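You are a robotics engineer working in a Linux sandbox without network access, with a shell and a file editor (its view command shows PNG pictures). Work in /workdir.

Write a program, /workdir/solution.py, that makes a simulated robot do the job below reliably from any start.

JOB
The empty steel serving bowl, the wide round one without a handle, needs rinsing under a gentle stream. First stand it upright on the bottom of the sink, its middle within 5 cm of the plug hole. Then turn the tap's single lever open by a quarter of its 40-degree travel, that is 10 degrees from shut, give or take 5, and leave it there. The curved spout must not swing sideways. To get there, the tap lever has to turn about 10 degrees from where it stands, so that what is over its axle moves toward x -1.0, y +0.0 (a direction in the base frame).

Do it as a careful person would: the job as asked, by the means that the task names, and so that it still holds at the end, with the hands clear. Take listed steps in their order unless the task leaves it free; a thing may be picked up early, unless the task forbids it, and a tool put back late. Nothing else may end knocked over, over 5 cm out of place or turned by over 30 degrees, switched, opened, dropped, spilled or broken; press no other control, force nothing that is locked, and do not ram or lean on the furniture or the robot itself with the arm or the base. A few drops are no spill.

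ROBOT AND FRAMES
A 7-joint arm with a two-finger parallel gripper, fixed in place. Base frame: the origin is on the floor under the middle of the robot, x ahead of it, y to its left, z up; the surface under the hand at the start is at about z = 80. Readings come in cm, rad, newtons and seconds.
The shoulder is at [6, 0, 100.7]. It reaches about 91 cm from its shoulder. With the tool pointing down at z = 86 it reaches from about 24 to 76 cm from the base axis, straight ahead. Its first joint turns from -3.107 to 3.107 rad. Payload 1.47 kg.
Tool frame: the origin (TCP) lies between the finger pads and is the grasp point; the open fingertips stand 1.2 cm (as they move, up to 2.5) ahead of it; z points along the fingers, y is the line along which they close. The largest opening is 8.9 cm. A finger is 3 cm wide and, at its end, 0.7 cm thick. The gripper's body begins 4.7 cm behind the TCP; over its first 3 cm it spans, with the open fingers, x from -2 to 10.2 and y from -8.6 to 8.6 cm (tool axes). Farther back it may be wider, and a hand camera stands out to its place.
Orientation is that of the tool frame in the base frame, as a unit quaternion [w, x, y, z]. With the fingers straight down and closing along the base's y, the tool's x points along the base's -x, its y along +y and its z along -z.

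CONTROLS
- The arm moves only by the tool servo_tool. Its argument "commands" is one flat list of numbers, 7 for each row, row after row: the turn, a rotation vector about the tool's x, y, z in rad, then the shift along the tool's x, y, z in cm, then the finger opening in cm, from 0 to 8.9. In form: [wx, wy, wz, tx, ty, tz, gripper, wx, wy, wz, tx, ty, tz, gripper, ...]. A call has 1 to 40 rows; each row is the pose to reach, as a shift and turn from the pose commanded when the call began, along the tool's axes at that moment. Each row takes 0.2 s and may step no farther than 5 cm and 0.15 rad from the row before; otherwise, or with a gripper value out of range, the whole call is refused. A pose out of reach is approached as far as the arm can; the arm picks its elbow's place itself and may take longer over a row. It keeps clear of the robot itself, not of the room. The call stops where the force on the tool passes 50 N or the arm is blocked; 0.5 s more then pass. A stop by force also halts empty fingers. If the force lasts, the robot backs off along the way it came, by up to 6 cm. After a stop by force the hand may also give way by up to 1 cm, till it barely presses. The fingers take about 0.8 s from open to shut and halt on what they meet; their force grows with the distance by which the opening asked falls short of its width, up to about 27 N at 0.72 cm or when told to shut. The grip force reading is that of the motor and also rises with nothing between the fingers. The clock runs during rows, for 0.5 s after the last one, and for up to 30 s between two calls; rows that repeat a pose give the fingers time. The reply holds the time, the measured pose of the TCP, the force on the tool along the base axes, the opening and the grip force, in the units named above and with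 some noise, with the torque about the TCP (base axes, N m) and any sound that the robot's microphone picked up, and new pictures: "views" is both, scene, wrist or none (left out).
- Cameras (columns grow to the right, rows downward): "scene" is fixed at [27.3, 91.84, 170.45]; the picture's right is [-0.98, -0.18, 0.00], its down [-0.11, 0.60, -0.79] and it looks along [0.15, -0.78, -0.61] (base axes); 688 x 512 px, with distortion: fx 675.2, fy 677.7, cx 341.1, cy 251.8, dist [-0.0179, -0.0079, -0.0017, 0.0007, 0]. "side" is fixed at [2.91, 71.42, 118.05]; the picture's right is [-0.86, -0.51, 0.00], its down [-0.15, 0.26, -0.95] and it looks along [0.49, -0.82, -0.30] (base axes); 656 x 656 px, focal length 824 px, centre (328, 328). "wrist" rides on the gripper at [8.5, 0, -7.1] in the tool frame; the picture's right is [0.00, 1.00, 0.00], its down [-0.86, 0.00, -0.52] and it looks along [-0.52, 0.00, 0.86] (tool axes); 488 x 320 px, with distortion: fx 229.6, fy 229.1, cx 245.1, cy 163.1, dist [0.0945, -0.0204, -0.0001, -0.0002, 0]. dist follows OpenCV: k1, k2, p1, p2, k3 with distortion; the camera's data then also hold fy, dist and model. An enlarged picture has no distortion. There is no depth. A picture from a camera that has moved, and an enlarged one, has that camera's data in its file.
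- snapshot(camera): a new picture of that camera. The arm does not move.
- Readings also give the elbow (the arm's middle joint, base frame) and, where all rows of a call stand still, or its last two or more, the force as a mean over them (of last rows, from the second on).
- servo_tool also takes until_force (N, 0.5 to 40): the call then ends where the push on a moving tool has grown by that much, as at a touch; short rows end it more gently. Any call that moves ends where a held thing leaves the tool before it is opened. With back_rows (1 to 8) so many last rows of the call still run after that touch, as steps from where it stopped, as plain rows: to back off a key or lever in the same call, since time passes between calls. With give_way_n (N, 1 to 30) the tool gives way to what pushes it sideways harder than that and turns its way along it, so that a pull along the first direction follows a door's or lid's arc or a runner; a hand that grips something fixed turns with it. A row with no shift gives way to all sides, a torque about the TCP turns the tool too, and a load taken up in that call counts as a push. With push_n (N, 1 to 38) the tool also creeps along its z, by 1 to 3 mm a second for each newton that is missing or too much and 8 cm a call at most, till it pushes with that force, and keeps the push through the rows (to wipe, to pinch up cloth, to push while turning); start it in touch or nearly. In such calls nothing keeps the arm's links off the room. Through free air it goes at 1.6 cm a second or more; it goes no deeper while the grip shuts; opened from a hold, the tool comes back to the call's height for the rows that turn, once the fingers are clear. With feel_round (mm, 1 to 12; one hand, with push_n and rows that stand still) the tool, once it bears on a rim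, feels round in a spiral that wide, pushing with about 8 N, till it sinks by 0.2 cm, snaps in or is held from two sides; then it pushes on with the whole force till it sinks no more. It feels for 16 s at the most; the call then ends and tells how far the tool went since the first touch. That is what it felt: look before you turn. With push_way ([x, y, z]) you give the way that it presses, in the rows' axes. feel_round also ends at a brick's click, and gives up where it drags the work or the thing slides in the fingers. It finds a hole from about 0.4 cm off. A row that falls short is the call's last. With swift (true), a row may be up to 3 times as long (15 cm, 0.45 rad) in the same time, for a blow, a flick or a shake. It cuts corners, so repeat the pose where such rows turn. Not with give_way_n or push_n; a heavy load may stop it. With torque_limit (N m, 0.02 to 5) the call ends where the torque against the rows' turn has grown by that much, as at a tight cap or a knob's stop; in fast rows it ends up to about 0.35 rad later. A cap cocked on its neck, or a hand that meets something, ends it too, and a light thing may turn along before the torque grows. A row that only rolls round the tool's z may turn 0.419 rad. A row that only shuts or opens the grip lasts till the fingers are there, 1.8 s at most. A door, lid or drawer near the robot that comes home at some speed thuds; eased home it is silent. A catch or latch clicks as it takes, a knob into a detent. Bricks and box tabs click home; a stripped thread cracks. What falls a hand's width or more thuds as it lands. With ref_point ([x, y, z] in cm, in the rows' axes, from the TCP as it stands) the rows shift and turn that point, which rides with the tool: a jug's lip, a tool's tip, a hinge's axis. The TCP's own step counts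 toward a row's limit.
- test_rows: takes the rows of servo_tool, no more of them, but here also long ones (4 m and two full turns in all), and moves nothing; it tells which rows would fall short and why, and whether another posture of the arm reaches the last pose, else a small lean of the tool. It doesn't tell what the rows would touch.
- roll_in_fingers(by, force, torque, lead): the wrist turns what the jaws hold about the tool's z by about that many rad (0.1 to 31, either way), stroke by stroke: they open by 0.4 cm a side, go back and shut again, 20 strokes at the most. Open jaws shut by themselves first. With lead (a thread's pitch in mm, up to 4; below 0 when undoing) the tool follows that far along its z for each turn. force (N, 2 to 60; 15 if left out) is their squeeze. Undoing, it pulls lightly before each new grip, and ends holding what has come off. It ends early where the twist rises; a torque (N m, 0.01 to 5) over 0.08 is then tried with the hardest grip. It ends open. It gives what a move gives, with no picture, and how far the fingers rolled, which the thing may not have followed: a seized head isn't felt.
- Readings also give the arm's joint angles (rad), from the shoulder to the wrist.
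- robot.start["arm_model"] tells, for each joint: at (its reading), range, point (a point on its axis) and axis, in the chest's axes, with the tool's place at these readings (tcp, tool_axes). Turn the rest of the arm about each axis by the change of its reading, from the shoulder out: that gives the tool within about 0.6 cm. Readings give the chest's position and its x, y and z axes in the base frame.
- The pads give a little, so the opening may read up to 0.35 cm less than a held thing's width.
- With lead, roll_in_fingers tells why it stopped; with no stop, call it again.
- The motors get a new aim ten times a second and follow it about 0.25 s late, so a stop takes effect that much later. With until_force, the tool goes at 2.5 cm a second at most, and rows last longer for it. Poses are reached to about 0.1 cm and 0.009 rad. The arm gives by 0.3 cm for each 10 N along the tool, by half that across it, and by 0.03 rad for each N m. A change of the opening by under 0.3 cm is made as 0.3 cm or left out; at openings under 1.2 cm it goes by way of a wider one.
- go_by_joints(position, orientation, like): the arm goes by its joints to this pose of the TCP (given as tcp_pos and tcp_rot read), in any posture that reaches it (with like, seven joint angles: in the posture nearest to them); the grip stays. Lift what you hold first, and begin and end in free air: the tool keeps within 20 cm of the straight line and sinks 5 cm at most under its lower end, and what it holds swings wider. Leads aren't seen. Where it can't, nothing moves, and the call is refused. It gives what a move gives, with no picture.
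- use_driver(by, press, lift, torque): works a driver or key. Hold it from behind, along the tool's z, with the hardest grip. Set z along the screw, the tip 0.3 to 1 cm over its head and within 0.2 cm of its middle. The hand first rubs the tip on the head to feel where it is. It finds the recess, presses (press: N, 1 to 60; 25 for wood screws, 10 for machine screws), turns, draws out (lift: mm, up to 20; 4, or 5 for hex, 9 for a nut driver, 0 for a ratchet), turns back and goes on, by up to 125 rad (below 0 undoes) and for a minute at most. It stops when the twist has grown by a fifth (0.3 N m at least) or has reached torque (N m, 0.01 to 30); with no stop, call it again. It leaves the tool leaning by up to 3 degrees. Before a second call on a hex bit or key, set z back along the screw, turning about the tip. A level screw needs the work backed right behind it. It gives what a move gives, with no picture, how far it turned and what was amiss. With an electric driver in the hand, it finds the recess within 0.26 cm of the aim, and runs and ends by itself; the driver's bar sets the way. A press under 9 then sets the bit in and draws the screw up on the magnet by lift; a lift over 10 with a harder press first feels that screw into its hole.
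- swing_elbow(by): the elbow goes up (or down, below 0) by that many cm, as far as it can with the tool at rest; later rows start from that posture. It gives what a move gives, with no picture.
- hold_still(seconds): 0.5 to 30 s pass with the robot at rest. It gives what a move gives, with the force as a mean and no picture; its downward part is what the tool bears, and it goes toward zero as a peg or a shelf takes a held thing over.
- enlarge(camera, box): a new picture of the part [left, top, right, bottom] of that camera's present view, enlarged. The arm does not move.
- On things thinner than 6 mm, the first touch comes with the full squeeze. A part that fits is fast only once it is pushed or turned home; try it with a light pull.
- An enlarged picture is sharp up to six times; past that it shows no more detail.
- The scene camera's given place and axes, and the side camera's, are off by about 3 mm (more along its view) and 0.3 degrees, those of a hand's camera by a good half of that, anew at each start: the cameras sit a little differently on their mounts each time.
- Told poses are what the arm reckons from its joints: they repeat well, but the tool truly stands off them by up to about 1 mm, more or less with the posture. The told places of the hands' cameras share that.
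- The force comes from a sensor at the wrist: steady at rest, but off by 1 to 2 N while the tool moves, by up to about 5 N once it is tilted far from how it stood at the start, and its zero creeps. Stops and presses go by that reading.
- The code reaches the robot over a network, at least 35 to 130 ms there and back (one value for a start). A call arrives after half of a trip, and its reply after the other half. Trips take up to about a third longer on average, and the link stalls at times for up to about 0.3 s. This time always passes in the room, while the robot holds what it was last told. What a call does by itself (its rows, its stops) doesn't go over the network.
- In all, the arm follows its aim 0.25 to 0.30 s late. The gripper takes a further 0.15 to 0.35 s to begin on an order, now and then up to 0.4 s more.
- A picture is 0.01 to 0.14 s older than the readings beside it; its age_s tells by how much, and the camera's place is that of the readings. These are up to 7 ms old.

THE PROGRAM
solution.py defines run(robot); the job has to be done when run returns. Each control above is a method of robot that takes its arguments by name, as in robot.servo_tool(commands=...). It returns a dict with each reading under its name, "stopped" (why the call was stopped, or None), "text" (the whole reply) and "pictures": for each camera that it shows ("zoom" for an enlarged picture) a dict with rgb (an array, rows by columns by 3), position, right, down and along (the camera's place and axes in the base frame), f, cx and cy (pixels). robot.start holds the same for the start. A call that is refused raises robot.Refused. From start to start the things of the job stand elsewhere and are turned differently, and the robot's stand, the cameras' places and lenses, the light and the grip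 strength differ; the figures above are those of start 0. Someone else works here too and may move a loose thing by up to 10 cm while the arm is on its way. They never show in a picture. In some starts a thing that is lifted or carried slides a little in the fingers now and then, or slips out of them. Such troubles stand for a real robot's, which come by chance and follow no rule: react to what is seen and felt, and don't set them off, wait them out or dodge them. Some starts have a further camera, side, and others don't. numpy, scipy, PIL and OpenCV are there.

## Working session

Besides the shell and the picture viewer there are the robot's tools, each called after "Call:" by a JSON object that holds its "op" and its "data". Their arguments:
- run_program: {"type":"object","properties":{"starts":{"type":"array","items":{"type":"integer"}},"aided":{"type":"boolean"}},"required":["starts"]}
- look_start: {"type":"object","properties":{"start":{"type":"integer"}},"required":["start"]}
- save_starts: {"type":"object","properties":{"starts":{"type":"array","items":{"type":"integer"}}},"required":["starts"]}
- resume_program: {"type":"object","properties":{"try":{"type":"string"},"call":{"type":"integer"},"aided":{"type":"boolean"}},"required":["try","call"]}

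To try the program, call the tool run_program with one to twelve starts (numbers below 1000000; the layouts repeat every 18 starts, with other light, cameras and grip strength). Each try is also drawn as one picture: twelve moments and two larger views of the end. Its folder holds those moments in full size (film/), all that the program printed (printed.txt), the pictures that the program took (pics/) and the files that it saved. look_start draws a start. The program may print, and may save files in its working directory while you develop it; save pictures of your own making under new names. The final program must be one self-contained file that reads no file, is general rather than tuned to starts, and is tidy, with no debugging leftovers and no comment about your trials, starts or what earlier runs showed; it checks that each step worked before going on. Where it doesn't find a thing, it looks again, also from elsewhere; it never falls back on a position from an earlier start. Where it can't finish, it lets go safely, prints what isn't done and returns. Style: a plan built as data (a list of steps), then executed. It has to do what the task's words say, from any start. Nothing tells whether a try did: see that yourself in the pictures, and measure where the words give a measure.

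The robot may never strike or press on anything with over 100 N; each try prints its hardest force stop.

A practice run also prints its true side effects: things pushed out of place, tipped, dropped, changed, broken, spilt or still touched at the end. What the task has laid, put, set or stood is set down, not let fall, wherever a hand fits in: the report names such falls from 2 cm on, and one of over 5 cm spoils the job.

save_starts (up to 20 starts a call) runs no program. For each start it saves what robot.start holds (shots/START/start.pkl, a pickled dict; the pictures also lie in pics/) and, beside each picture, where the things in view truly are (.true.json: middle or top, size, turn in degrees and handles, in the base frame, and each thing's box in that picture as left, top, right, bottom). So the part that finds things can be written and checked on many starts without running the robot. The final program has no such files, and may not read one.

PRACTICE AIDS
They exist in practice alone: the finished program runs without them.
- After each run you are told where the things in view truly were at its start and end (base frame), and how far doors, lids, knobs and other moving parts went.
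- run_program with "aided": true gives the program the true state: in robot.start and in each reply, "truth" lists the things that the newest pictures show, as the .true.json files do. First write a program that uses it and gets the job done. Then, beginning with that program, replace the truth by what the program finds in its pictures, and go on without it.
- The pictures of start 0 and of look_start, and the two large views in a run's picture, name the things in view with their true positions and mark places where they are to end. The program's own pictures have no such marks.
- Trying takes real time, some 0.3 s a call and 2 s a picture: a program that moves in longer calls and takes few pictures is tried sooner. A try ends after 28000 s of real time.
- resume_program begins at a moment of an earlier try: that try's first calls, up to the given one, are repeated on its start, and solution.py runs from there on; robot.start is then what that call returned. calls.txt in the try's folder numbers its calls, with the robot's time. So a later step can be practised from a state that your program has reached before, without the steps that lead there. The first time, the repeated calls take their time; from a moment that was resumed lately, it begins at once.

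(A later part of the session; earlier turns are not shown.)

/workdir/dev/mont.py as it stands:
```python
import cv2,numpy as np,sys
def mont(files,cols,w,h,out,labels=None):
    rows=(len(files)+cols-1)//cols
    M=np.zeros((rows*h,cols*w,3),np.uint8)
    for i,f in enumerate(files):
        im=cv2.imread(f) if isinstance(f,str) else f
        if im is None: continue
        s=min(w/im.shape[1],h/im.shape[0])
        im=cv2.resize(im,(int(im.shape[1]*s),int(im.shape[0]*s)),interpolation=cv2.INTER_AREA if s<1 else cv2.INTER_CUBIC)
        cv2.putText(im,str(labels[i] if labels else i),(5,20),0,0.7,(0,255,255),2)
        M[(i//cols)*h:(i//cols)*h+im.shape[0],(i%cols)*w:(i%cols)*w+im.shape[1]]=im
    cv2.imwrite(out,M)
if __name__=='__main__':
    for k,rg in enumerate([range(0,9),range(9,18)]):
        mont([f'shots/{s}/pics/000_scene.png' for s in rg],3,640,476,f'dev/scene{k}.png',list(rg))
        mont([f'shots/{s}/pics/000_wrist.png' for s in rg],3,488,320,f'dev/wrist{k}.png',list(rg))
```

View /workdir/dev/scene0.png

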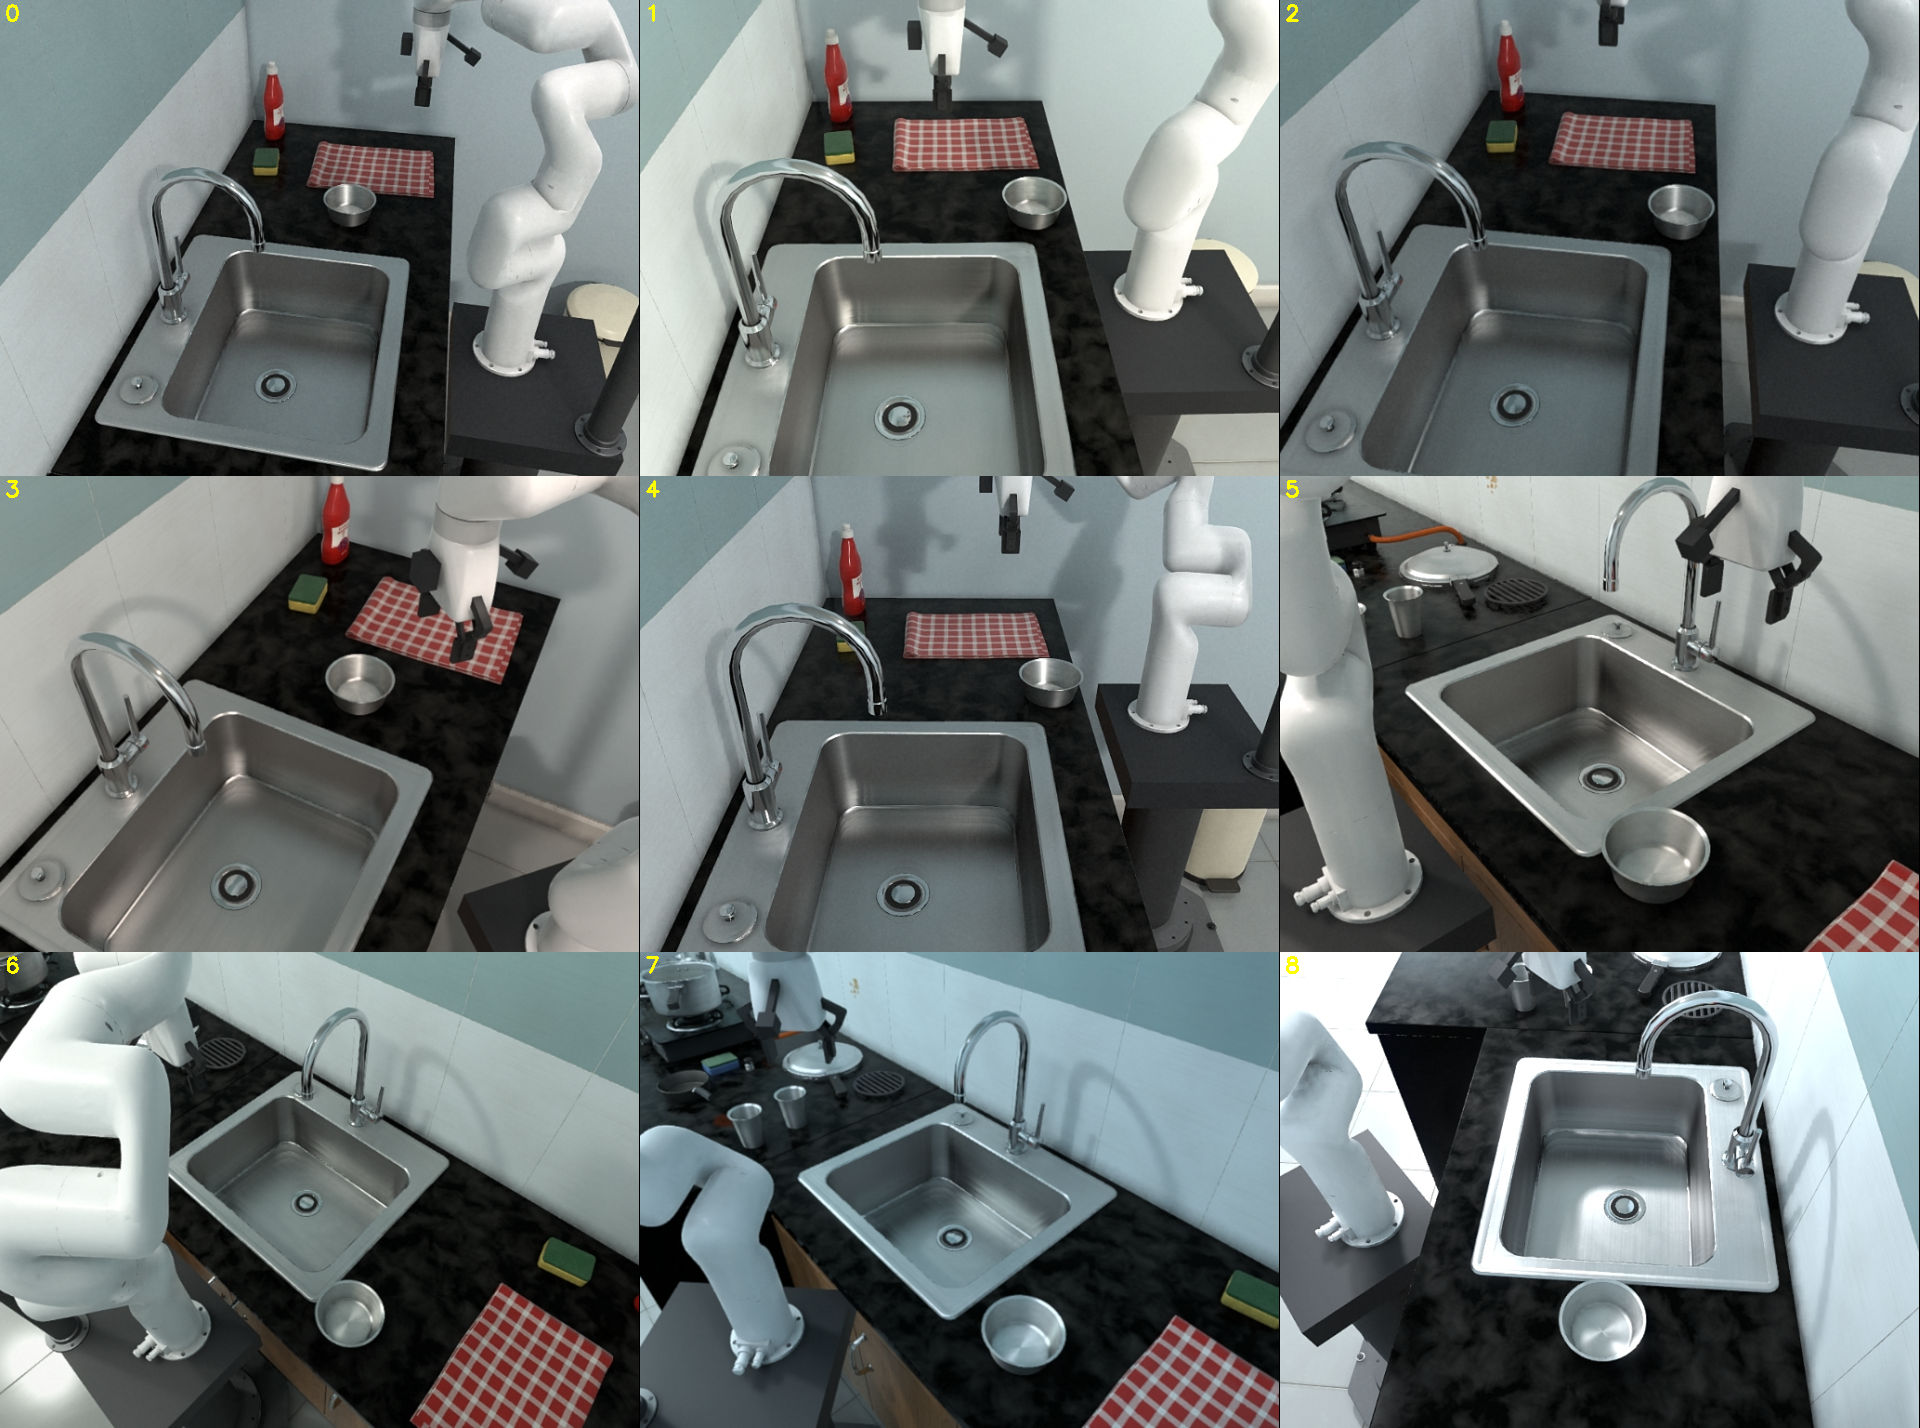

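View /workdir/dev/scene1.png

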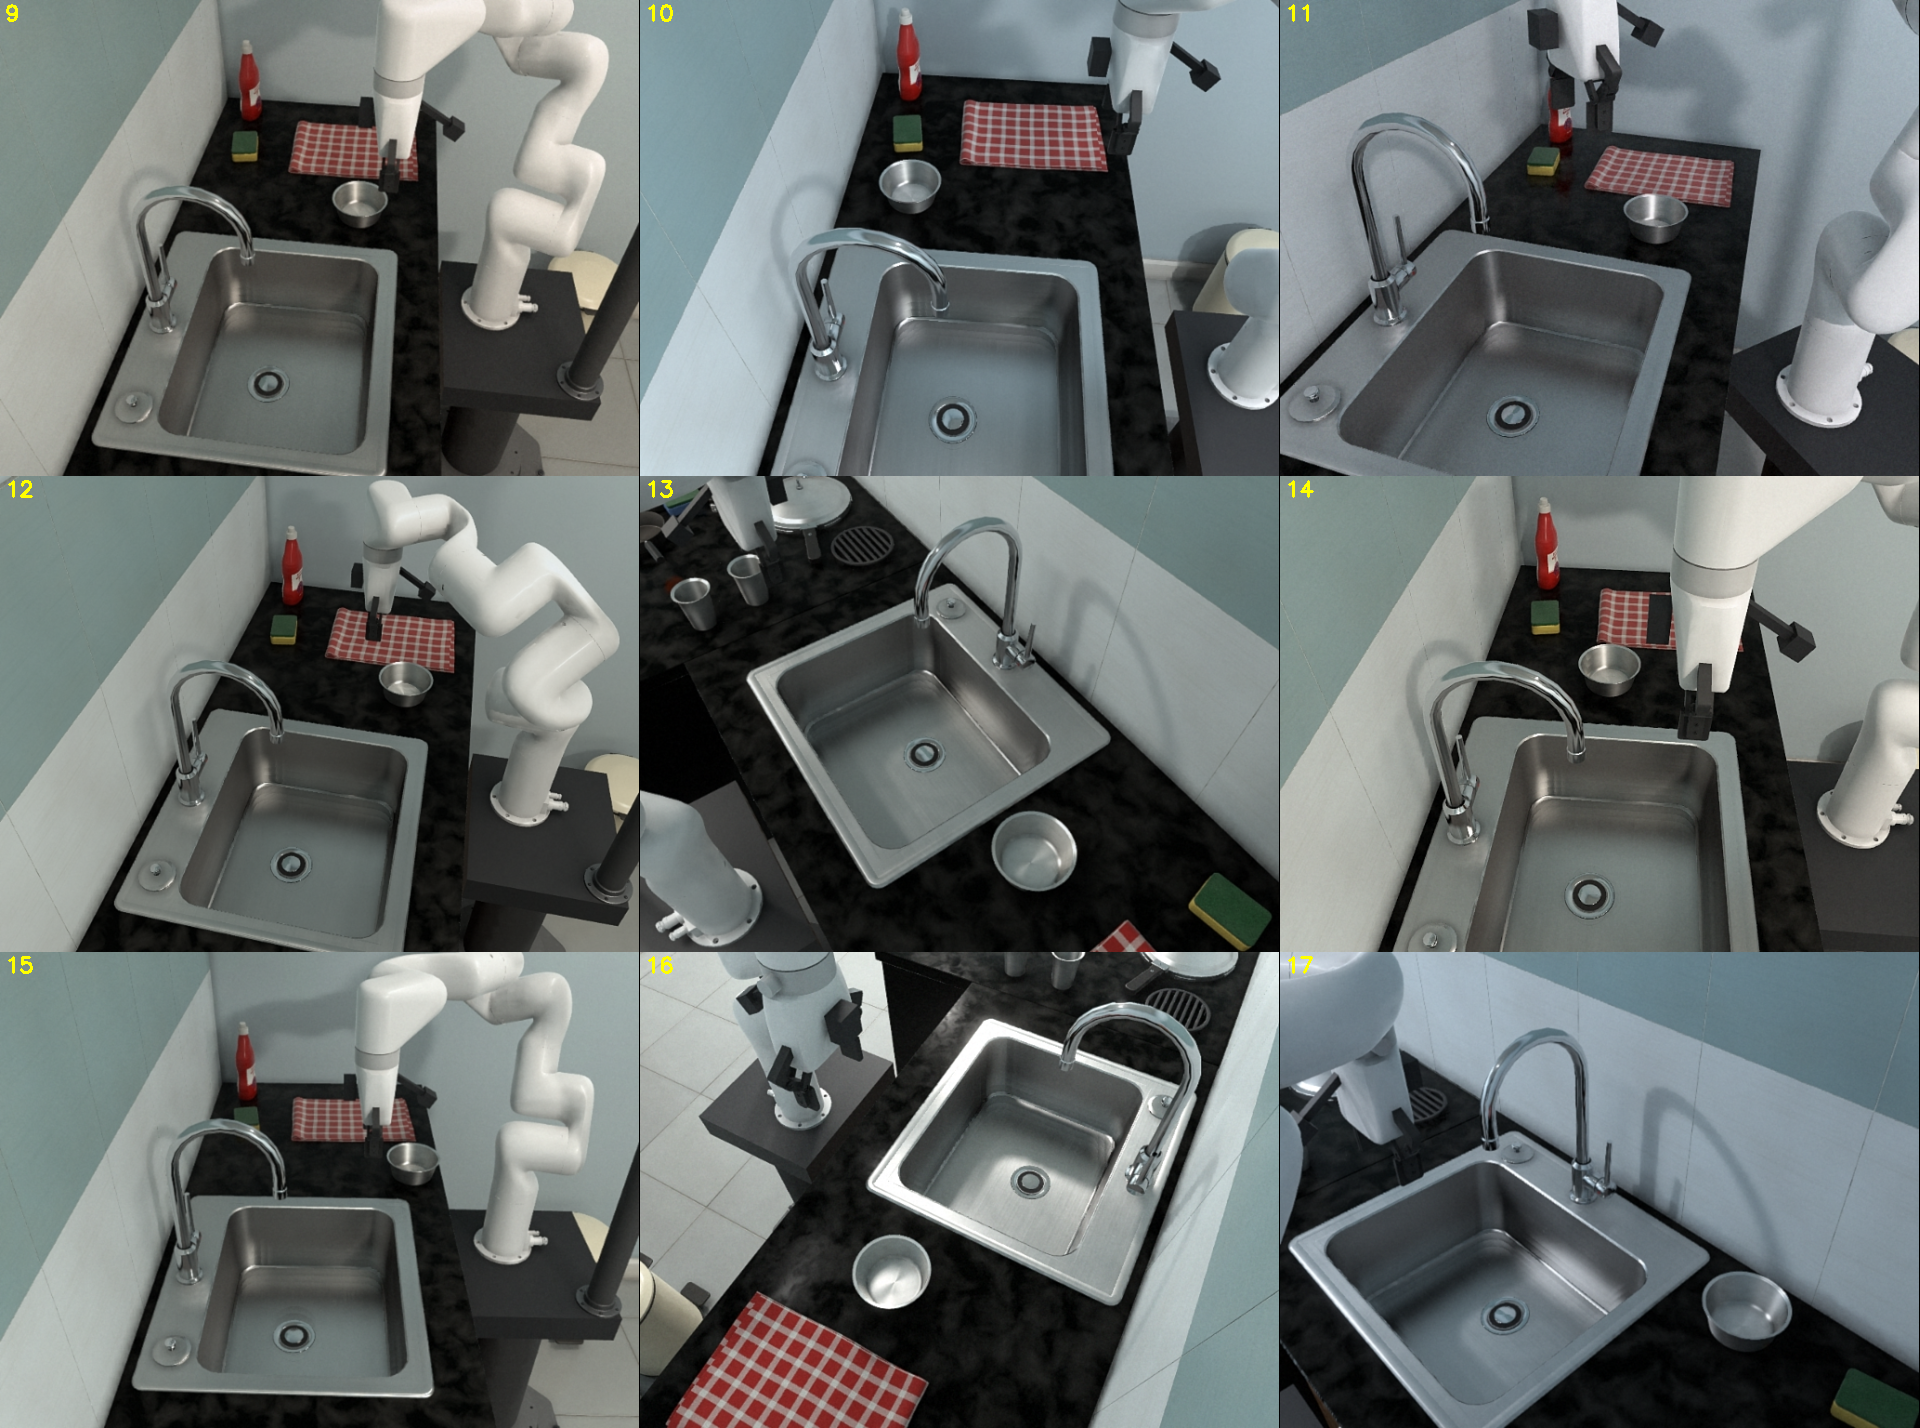

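View /workdir/dev/wrist0.png

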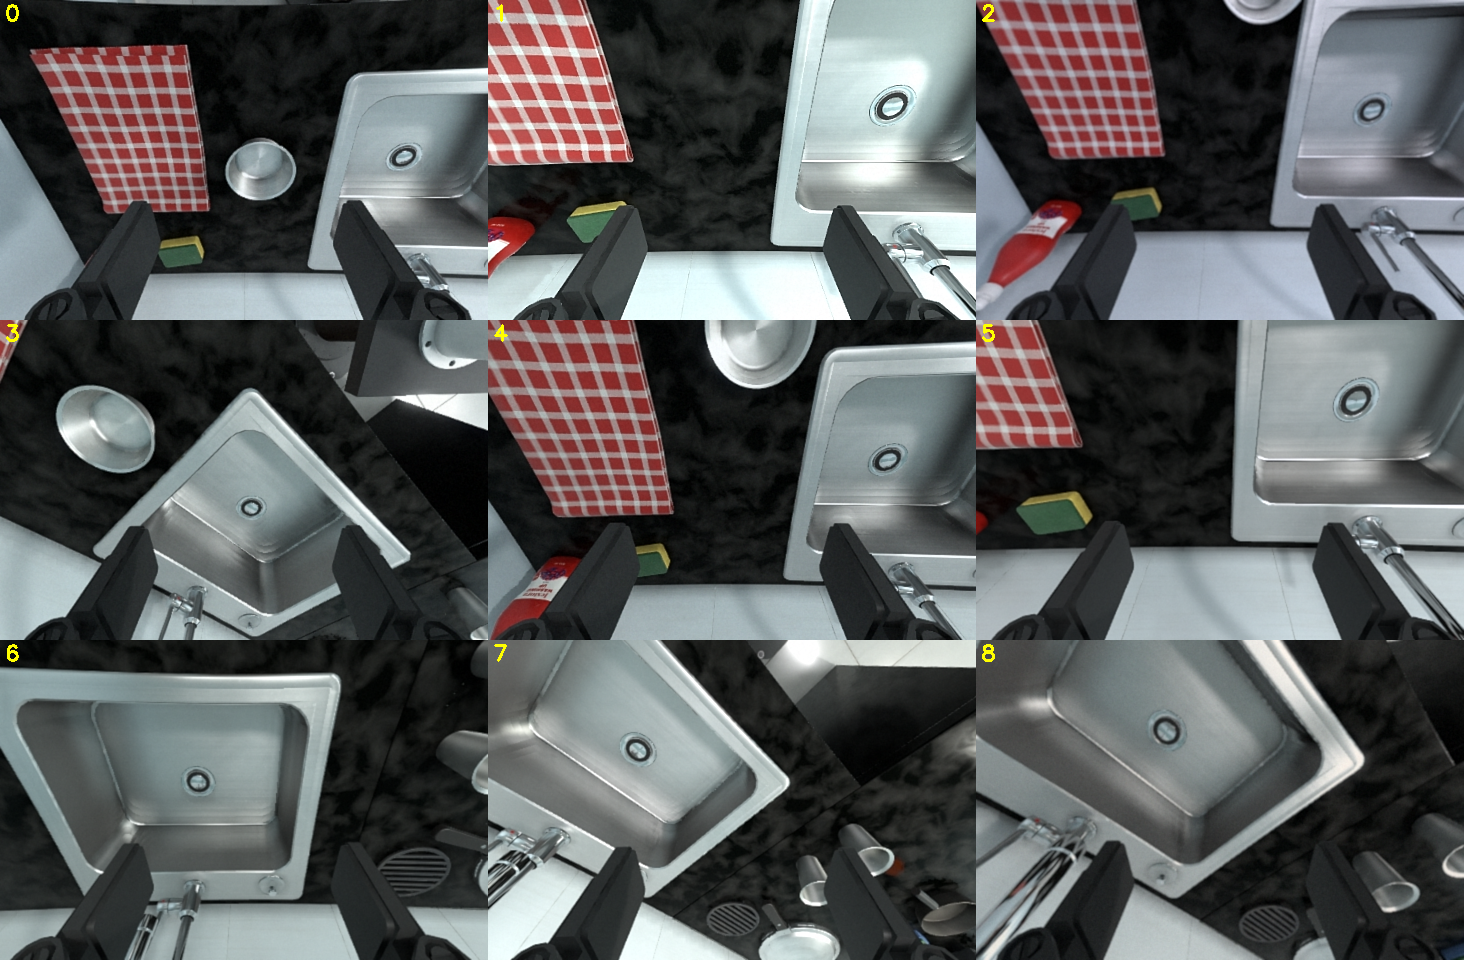

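View /workdir/dev/wrist1.png

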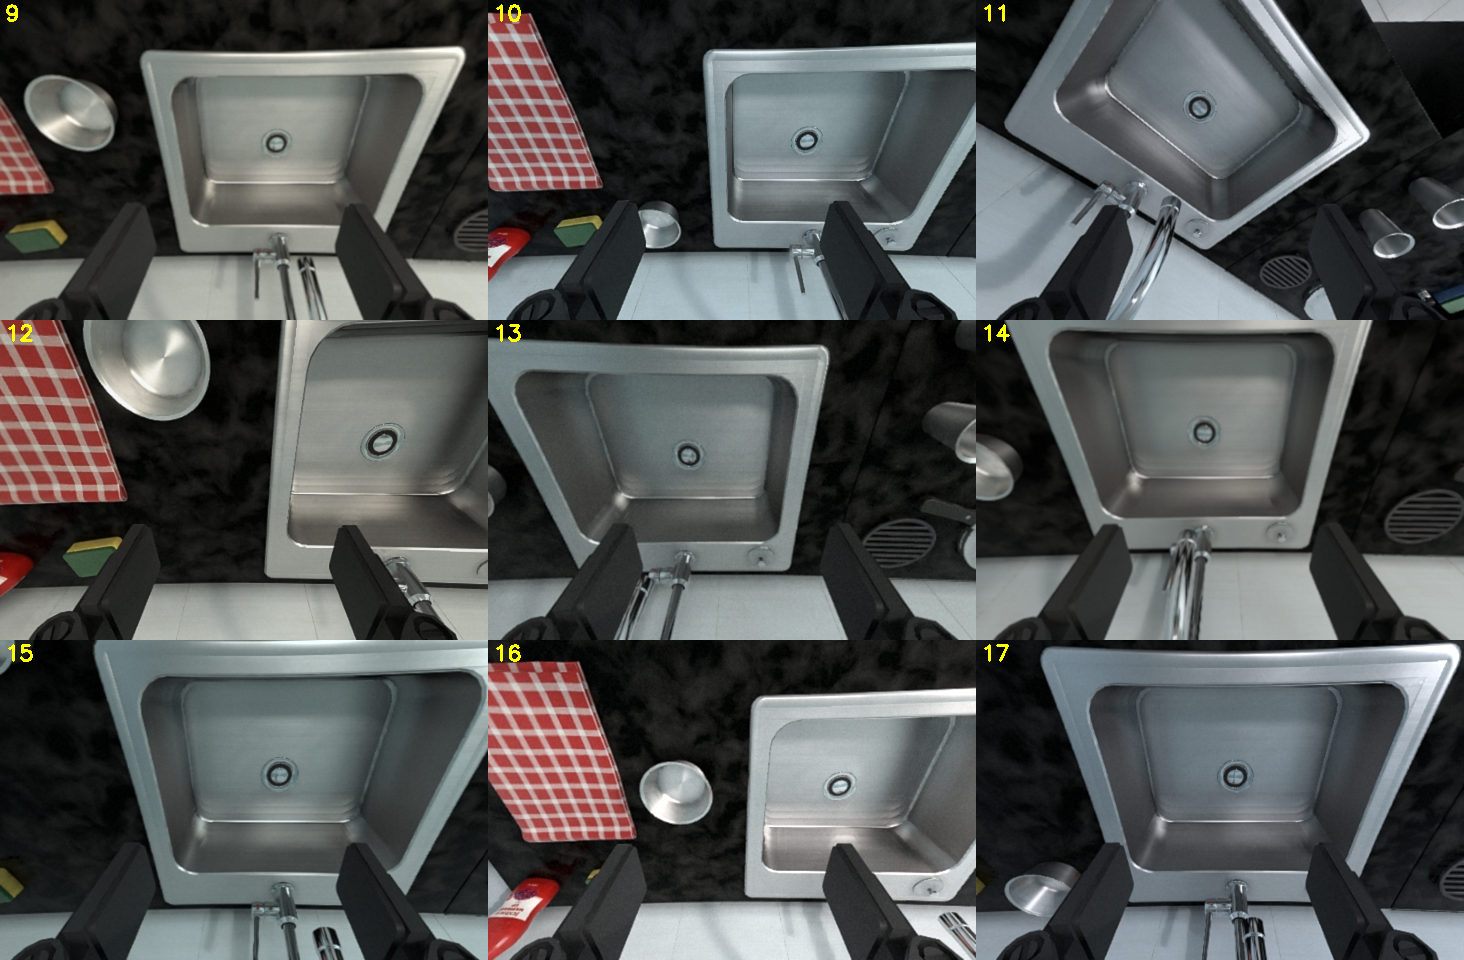

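```bash
cd /workdir && cat > dev/util.py <<'E'
import pickle,json,glob,numpy as np,cv2
def load(s):
    d=pickle.load(open(f'/workdir/shots/{s}/start.pkl','rb'))
    seen={}
    for f in glob.glob(f'/workdir/shots/{s}/pics/*.true.json'):
        for x in json.load(open(f))['things']: seen[x['name']]=x
    return d,seen
def sinkframe(t):
    k=t['sink bowl inside']; a=np.radians(k['yaw']+90)
    R=np.array([[np.cos(a),-np.sin(a),0],[np.sin(a),np.cos(a),0],[0,0,1]])
    o=np.array(k['top'][:2]+[0.])
    return o,R,a
def proj(p,X):
    d=np.asarray(X,float)-np.asarray(p['position'])
    z=d@np.asarray(p['along']); zz=np.maximum(z,1e-3)
    x=d@np.asarray(p['right'])/zz; y=d@np.asarray(p['down'])/zz
    k=p.get('dist'); r2=x*x+y*y
    if k is not None:
        k1,k2,p1,p2,k3=k; r2c=np.minimum(r2,3)
        g=1+k1*r2c+k2*r2c**2+k3*r2c**3
        x,y=x*g+2*p1*x*y+p2*(r2+2*x*x),y*g+p1*(r2+2*y*y)+2*p2*x*y
    u=p['f']*x+p['cx']; v=p.get('fy',p['f'])*y+p['cy']
    u=np.where((z>1)&(r2<3),u,-1e4)
    return np.stack([u,v],-1)
def sample(p,X):
    uv=proj(p,X).astype(np.float32)
    im=cv2.remap(p['rgb'],uv[...,0],uv[...,1],cv2.INTER_CUBIC)
    h,w=p['rgb'].shape[:2]
    ok=(uv[...,0]>0)&(uv[...,0]<w-1)&(uv[...,1]>0)&(uv[...,1]<h-1)
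    return im,ok
def loadpic(f):
    p=json.load(open(f[:-4]+'.json')); p['rgb']=cv2.imread(f)[...,::-1].copy()
    for k in('position','right','down','along'): p[k]=np.array(p[k],float)
    return p
E
cat > dev/rect.py <<'E'
from util import *
res=0.125
xs=np.arange(-40,42,res); ys=np.arange(-80,80,res)
G=np.stack(list(np.meshgrid(-xs+2,-ys,indexing='ij'))+[np.full((len(xs),len(ys)),80.3)],-1)
L=[]
for s in range(18):
    d,t=load(s); o,R,a=sinkframe(t)
    print(s,'robot in sink frame',(-o@R).round(1),round(np.degrees(a)),'bowl',((np.array(t['steel serving bowl']['centre'])-o)@R).round(1),'tcp',((np.array(d['tcp_pos'])-o)@R).round(1))
    for c in('scene','wrist'):
        im,ok=sample(d['pictures'][c],G@R.T+o)
        im=im.astype(np.float32); im[~ok]=np.nan; L.append(im[...,1])
M=np.nanmedian(np.array(L),0); M=np.nan_to_num(M)
np.save('med.npy',M)
im=cv2.cvtColor((255*(M/255)**0.6).astype(np.uint8),cv2.COLOR_GRAY2BGR)
for x in range(-30,41,10):
    r=int((2-x+40)/res); cv2.line(im,(0,r),(15,r),(0,255,255)); cv2.putText(im,str(x),(18,r+4),0,.4,(0,255,255))
for y in range(-70,71,10):
    c=int((80-y)/res); cv2.line(im,(c,0),(c,15),(0,255,255)); cv2.putText(im,str(y),(c-8,28),0,.4,(0,255,255))
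cv2.imwrite('med.png',im)
X=G[:,0,0];Y=G[0,:,1]
for name,prof,ax in (('x',M[:,(Y<-10)&(Y>-15)].mean(1),X),('y',M[(X>-10)&(X<0)].mean(0),Y)):
    g=np.gradient(prof)
    for i in range(2,len(g)-2):
        if abs(g[i])>3 and abs(g[i])>=abs(g[i-2:i+3]).max(): print(name,ax[i],round(g[i],1))
E
cd dev && python3 -W ignore rect.py
```

```text
0 robot in sink frame [-49.3  -8.1   0. ] 0 bowl [ -6.4 -41.   82.7] tcp [-21.2 -43.7 113.1]
1 robot in sink frame [-49.3 -18.1   0. ] 0 bowl [-23.  -35.4  82.7] tcp [ -5.  -34.8 107.7]
2 robot in sink frame [-54.3 -18.1   0. ] 0 bowl [-23.6 -34.   82.7] tcp [ -8.9 -39.5 116.8]
3 robot in sink frame [-54.3 -13.2   0. ] -45 bowl [ -3.3 -37.1  82.7] tcp [-19.5 -25.1 111.4]
4 robot in sink frame [-54.3 -38.1   0. ] 0 bowl [-24.6 -36.5  82.7] tcp [-15.2 -39.8 111.5]
5 robot in sink frame [-49.3  -8.1   0. ] 0 bowl [-17.2 -33.8  82.7] tcp [-1.000e-01 -2.890e+01  1.098e+02]
6 robot in sink frame [-49.3  -8.1   0. ] 0 bowl [-20.5 -33.8  82.7] tcp [-15.7  12.4 112.2]
7 robot in sink frame [-49.3  -8.1   0. ] -45 bowl [-16.9 -38.1  82.7] tcp [-22.5   9.5 115.6]
8 robot in sink frame [-49.3 -18.2   0. ] -45 bowl [  0.2 -35.4  82.7] tcp [ -9.5   5.4 110.1]
9 robot in sink frame [-49.3 -18.1   0. ] 0 bowl [-12.8 -37.9  82.7] tcp [-18.6  -9.1 116.5]
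10 robot in sink frame [-54.3  -8.1   0. ] 0 bowl [ 15.8 -40.5  82.7] tcp [-18.  -21.6 117.4]
11 robot in sink frame [-49.3 -13.1   0. ] -45 bowl [-12.8 -38.4  82.7] tcp [ -8.7  -3.9 117.5]
12 robot in sink frame [-49.3 -18.1   0. ] 0 bowl [-15.2 -41.5  82.7] tcp [ -8.3 -31.2 106.8]
13 robot in sink frame [-49.3 -13.1   0. ] 0 bowl [  0.5 -36.7  82.7] tcp [-14.7  12.1 114.1]
14 robot in sink frame [-49.3 -13.1   0. ] 0 bowl [  2.7 -39.5  82.7] tcp [ -9.2   4.4 116.5]
15 robot in sink frame [-49.3 -18.1   0. ] 0 bowl [-24.1 -37.1  82.7] tcp [-12.   -8.3 108.2]
16 robot in sink frame [-54.3 -13.1   0. ] 0 bowl [ -6.8 -40.2  82.7] tcp [-18.8 -30.  114.8]
17 robot in sink frame [-49.3 -18.1   0. ] 0 bowl [ 19.3 -38.9  82.7] tcp [-12.9  -3.6 109.5]
x 31.125 -3.4
x 30.5 -5.3
x 29.75 -5.2
x 29.375 -6.4
x 28.5 9.3
x 28.0 15.4
x 18.125 -19.4
x 7.125 5.7
x 4.375 6.4
x 3.875 -4.8
x -10.5 -3.1
x -17.0 -4.7
x -18.5 13.6
x -22.5 -41.5
x -31.625 14.7
x -32.125 -7.7
x -32.875 3.7
x -33.25 -4.5
x -34.125 4.3
x -35.25 -3.5
x -36.25 4.6
x -37.125 4.0
x -38.75 3.2
x -39.375 3.1
y 68.125 3.9
y 65.5 -3.5
y 27.375 4.7
y 26.75 30.2
y 23.0 -9.5
y 22.375 -11.5
y 5.625 -3.8
y -18.25 -3.2
y -21.25 6.9
y -21.625 -7.0
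y -22.0 6.8
y -22.75 6.7
y -27.125 -32.0
y -52.0 15.2
y -52.875 -4.9
y -55.25 12.5
y -56.25 -8.8
y -58.625 13.5
y -59.5 -9.2
y -62.125 12.6
y -62.875 -8.3
y -65.375 10.9
y -66.375 -6.5
y -68.875 7.1
y -69.5 -6.4
y -69.875 -4.3
y -72.25 6.6
y -73.375 -5.7
y -75.5 -10.2
```

View /workdir/dev/med.png

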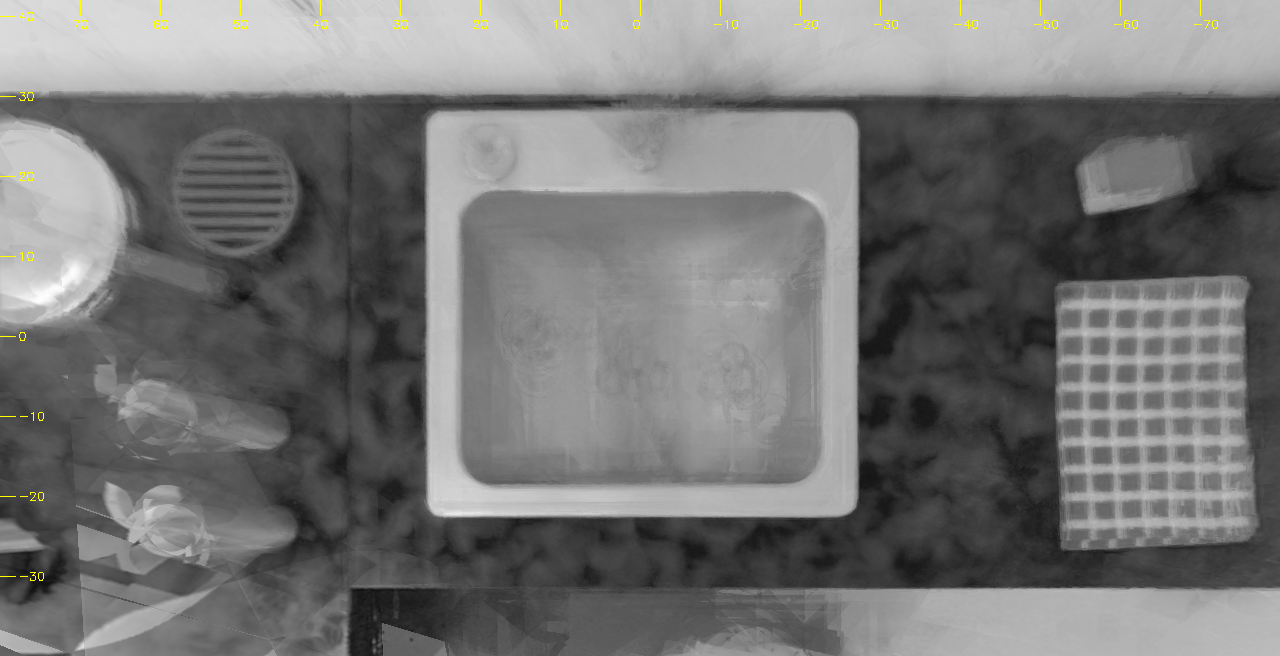

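```bash
cd /workdir && cat > dev/xlib.py <<'E'
import numpy as np, pickle
from scipy.spatial.transform import Rotation as Rot
def q2R(q): return Rot.from_quat([q[1],q[2],q[3],q[0]]).as_matrix()
def R2q(R):
    q=Rot.from_matrix(R).as_quat(); return [float(q[3]),float(q[0]),float(q[1]),float(q[2])]
def Rz(a): return Rot.from_rotvec([0,0,a]).as_matrix()
def frame(z,x):
    z=np.array(z,float); z/=np.linalg.norm(z); x=np.array(x,float); x-=z*(x@z); x/=np.linalg.norm(x)
    return np.stack([x,np.cross(z,x),z],1)
class X:
    def __init__(s,robot):
        s.r=robot; s.last=robot.start; s.p=np.array(s.last['tcp_pos']); s.R=q2R(s.last['tcp_rot']); s.g=8.9 if s.last['grip_width']>8 else 0; s.log=[robot.start]
    def note(s,r,tag=''):
        s.last=r; s.log.append(r)
        print(tag,'t',r['t'],'p',r['tcp_pos'],'F',r['ft_force'],'T',r['wrist_torque'],'w',r['grip_width'],r['finger_force'],'q',r['joint angles'],'stop',r['stopped'])
        return r
    def move(s,p,R=None,g=None,step=3.0,tag='',**kw):
        R=s.R if R is None else R; g=s.g if g is None else g; p=np.array(p,float)
        d=s.R.T@(p-s.p); w=Rot.from_matrix(s.R.T@R).as_rotvec()
        n=int(max(1,np.ceil(np.linalg.norm(d)/step),np.ceil(np.linalg.norm(w)/0.12)))
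        rows=[]
        for i in range(1,n+1): rows+=list(w*i/n)+list(d*i/n)+[g]
        r=s.r.servo_tool(commands=[float(v) for v in rows],**kw)
        s.g=g
        if r['stopped'] or np.linalg.norm(np.array(r['tcp_pos'])-p)>0.6: s.p=np.array(r['tcp_pos']); s.R=q2R(r['tcp_rot'])
        else: s.p,s.R=p,R
        return s.note(r,tag)
    def save(s): pickle.dump(s.log,open('log.pkl','wb'))
def truth(r):
    return {t['name']:t for t in (r['truth']['things'] if isinstance(r['truth'],dict) else r['truth'])}
E
cat > dev/x1.py <<'E'
def run(robot):
    x=X(robot); print(type(robot.start['truth'])); T=truth(robot.start)
    k=T['sink bowl inside']; a=np.radians(k['yaw']+90); S=Rz(a); o=np.array(k['top'][:2]+[0.])
    b=np.array(T['steel serving bowl']['centre'])
    x.log.append(robot.enlarge(camera='side',box=[500,0,656,156]))
    x.log.append(robot.enlarge(camera='side',box=[400,270,520,390]))
    x.log.append(robot.enlarge(camera='side',box=[50,250,230,430]))
    print(x.log[-1]['text'], {k:(v.shape if k=='rgb' else v) for k,v in x.log[-1]['pictures']['zoom'].items()}, list(x.log[-1]))
    x.move([b[0]-2,b[1],100],views='both',tag='over')
    print(x.last['text'])
    x.log.append(robot.enlarge(camera='wrist',box=[145,40,345,240]))
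    x.move(S@[-12,-28,108]+o,tag='mid')
    yaw,pit=np.radians(40),np.radians(35)
    z=S@[np.cos(yaw)*np.cos(pit),np.sin(yaw)*np.cos(pit),-np.sin(pit)]
    R=frame(z,[0,0,-1]); L=S@[23.5,-6.5,93.5]+o
    t=robot.test_rows(commands=[0,0,0,0,0,80,8.9]); print(t)
    x.move(L-z*16,R,views='both',tag='lever16')
    x.move(L-z*8,R,views='both',tag='lever8')
    x.log.append(robot.snapshot(camera='side'))
    x.log.append(robot.enlarge(camera='wrist',box=[145,100,345,300]))
    x.save()
E
cat dev/xlib.py dev/x1.py > solution.py
```

```text
(no output)
```

Call:
{"op": "run_program", "data": {"starts": [0], "aided": true}}

```text
start 0: the program ran to its end; ended at 9 s after 11 calls; force stops 0; side effects: none; picture: runs/002_start0/film.png
truly, at the start (base frame, cm): steel serving bowl middle [42.9, -32.9, 82.7], turned 41.0 degrees; sink bowl inside top [49.3, 8.1, 63.0], turned -90.0 degrees; tap lever middle [72.8, 2.1, 87.2], turned to 0.0 degrees (shut 0.0, open 40.0); tap spout middle [65.0, 8.1, 107.2], turned to 0.0 degrees (shut 0.0, open 60.0); tea towel middle [39.8, -55.5, 80.3], its own corners [[22.7, -44.6, 80.1], [22.9, -45.1, 80.3], [23.6, -45.0, 80.4], [24.0, -44.9, 80.6]], 26% lying open
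truly, at the end (base frame, cm): steel serving bowl middle [42.9, -32.9, 82.7], turned 41.0 degrees; sink bowl inside top [49.3, 8.1, 63.0], turned -90.0 degrees; tap lever middle [72.8, 2.1, 87.2], turned to 0.0 degrees (shut 0.0, open 40.0); tap spout middle [65.0, 8.1, 107.2], turned to 0.0 degrees (shut 0.0, open 60.0); plug middle [72.2, 27.1, 81.6], turned -90.0 degrees
truly, parts that move: tap lever turns from 0 (shut) to 40 (open) degrees: 0 at the start, 0 to 0 on the way, 0 at the end; tap spout turns from 0 (shut) to 60 (open) degrees: 0 at the start, 0 to 0 on the way, 0 at the end
<class 'list'>
3.64 times; it has an f, cx and cy of its own {'position': array([  2.91,  71.42, 118.05]), 'right': array([-0.8601, -0.5101,  0.    ]), 'down': array([-0.1514,  0.2553, -0.9549]), 'along': array([ 0.4871, -0.8214, -0.2968]), 'f': 3002.4, 'cx': 1013.2, 'cy': 284.3, 'age_s': 0.078, 'rgb': (656, 656, 3)} ['stopped', 'text', '3.64 times; it has an f, cx and cy of its own', 'truth', 'pictures']
over t 2.4 p [40.97, -32.9, 100.0] F [0.2, -0.1, 0.1] T [0.01, 0.03, 0.0] w 8.88 0.1 q [-0.878, 0.016, 0.124, 1.927, -0.003, 1.199, 2.389] stop None
t: 2.4
tcp_pos: [40.97, -32.9, 100.0]
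tcp_rot: [-0.001, 0.0, 1.0, 0.0]
ft_force: [0.2, -0.1, 0.1]
wrist_torque: [0.01, 0.03, 0.0]
grip_width: 8.88
finger_force: 0.1
joint angles: [-0.878, 0.016, 0.124, 1.927, -0.003, 1.199, 2.389]
elbow: [10.11, -3.89, 129.89]
joints allow a turn about the tool's z of: [0.524, -5.411]
chest position: [0.0, 0.02, 100.69]
chest axes: [[1.0, 0.0, 0.0], [0.0, 1.0, 0.0], [0.0, 0.0, 1.0]]
mid t 4.5 p [37.29, -19.84, 107.98] F [0.0, 0.0, 0.2] T [-0.01, 0.01, -0.01] w 8.88 0.0 q [-0.794, -0.374, 0.185, 2.082, 0.066, 1.426, 2.51] stop None
{'stopped': None, 'text': 'every row is in reach', 'every row is in reach': '', 'truth': [{'name': 'steel serving bowl', 'centre': [42.9, -32.9, 82.7], 'size': [12.8, 12.8, 5.5], 'yaw': 41.0, 'tilt': 0, 'foot_top_z': [80.0, 85.5]}, {'name': 'sink bowl inside', 'top': [49.3, 8.1, 63.0], 'size': [43.6, 34.6], 'yaw': -90.0}, {'name': 'tap lever', 'centre': [72.8, 2.1, 87.2], 'handles': [[72.8, 1.6, 93.8]], 'moves': 'turns', 'axis': [0.0, -1.0, 0.0], 'pivot': [72.8, 3.5, 85.2], 'now': 0.0, 'shut_open': [0.0, 40.0]}, {'name': 'tap spout', 'centre': [65.0, 8.1, 107.2], 'handles': [[53.8, 8.1, 103.5]], 'moves': 'turns', 'axis': [0.0, 0.0, 1.0], 'pivot': [72.8, 8.1, 89.2], 'now': 0.0, 'shut_open': [0.0, 60.0]}, {'name': 'tea towel', 'centre': [39.8, -55.5, 80.3], 'corners': [[56.7, -66.6, 80.1], [55.8, -43.8, 80.2], [22.7, -44.6, 80.1], [24.0, -67.7, 80.1]], 'top_z': 81.6, 'own_corners': [[22.7, -44.6, 80.1], [22.9, -45.1, 80.3], [23.6, -45.0, 80.4], [24.0, -44.9, 80.6]], 'lies_open': 0.26}], 'pictures': {}}
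lever16 t 7.3 p [62.7, -6.81, 102.71] F [0.0, -0.1, 0.1] T [-0.02, 0.01, 0.0] w 8.88 0.1 q [-0.445, 0.042, 0.099, 2.08, 1.192, 0.859, 1.332] stop None
lever8 t 8.5 p [67.76, -2.64, 98.13] F [-0.2, -0.2, 0.2] T [-0.02, 0.0, -0.02] w 8.88 0.0 q [-0.363, 0.218, 0.164, 1.988, 1.283, 0.703, 1.281] stop None
```

```bash
cd /workdir && ls -R runs/002_start0 | head -60; cat runs/002_start0/calls.txt; cd dev && python3 -c "
from mont import *
import glob
f=sorted(glob.glob('../runs/002_start0/pics/*.png')); print(f)
f=[x for x in f if '/000_' not in x]
mont(f,4,490,420,'m.png',[x.split('/')[-1] for x in f])"
```

```text
runs/002_start0:
calls.txt
film
film.png
log.pkl
pics
printed.txt
solution.py

runs/002_start0/film:
00_0s.png
01_0s.png
02_2s.png
03_2s.png
04_2s.png
05_7s.png
06_7s.png
07_9s.png
08_9s.png
09_9s.png
10_9s.png
11_9s.png

runs/002_start0/pics:
000_scene.json
000_scene.png
000_side.json
000_side.png
000_wrist.json
000_wrist.png
001_zoom.json
001_zoom.png
002_zoom.json
002_zoom.png
003_zoom.json
003_zoom.png
004_scene.json
004_scene.png
004_wrist.json
004_wrist.png
005_zoom.json
005_zoom.png
008_scene.json
008_scene.png
008_wrist.json
008_wrist.png
009_scene.json
009_scene.png
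009_wrist.json
009_wrist.png
010_side.json
010_side.png
011_zoom.json
011_zoom.png
1 0.1 s enlarge
2 0.3 s enlarge
3 0.3 s enlarge
4 2.4 s servo_tool
5 2.5 s enlarge
6 4.5 s servo_tool
7 4.5 s test_rows
8 7.3 s servo_tool
9 8.5 s servo_tool
10 8.6 s snapshot
11 8.7 s enlarge
['../runs/002_start0/pics/000_scene.png', '../runs/002_start0/pics/000_side.png', '../runs/002_start0/pics/000_wrist.png', '../runs/002_start0/pics/001_zoom.png', '../runs/002_start0/pics/002_zoom.png', '../runs/002_start0/pics/003_zoom.png', '../runs/002_start0/pics/004_scene.png', '../runs/002_start0/pics/004_wrist.png', '../runs/002_start0/pics/005_zoom.png', '../runs/002_start0/pics/008_scene.png', '../runs/002_start0/pics/008_wrist.png', '../runs/002_start0/pics/009_scene.png', '../runs/002_start0/pics/009_wrist.png', '../runs/002_start0/pics/010_side.png', '../runs/002_start0/pics/011_zoom.png']
```

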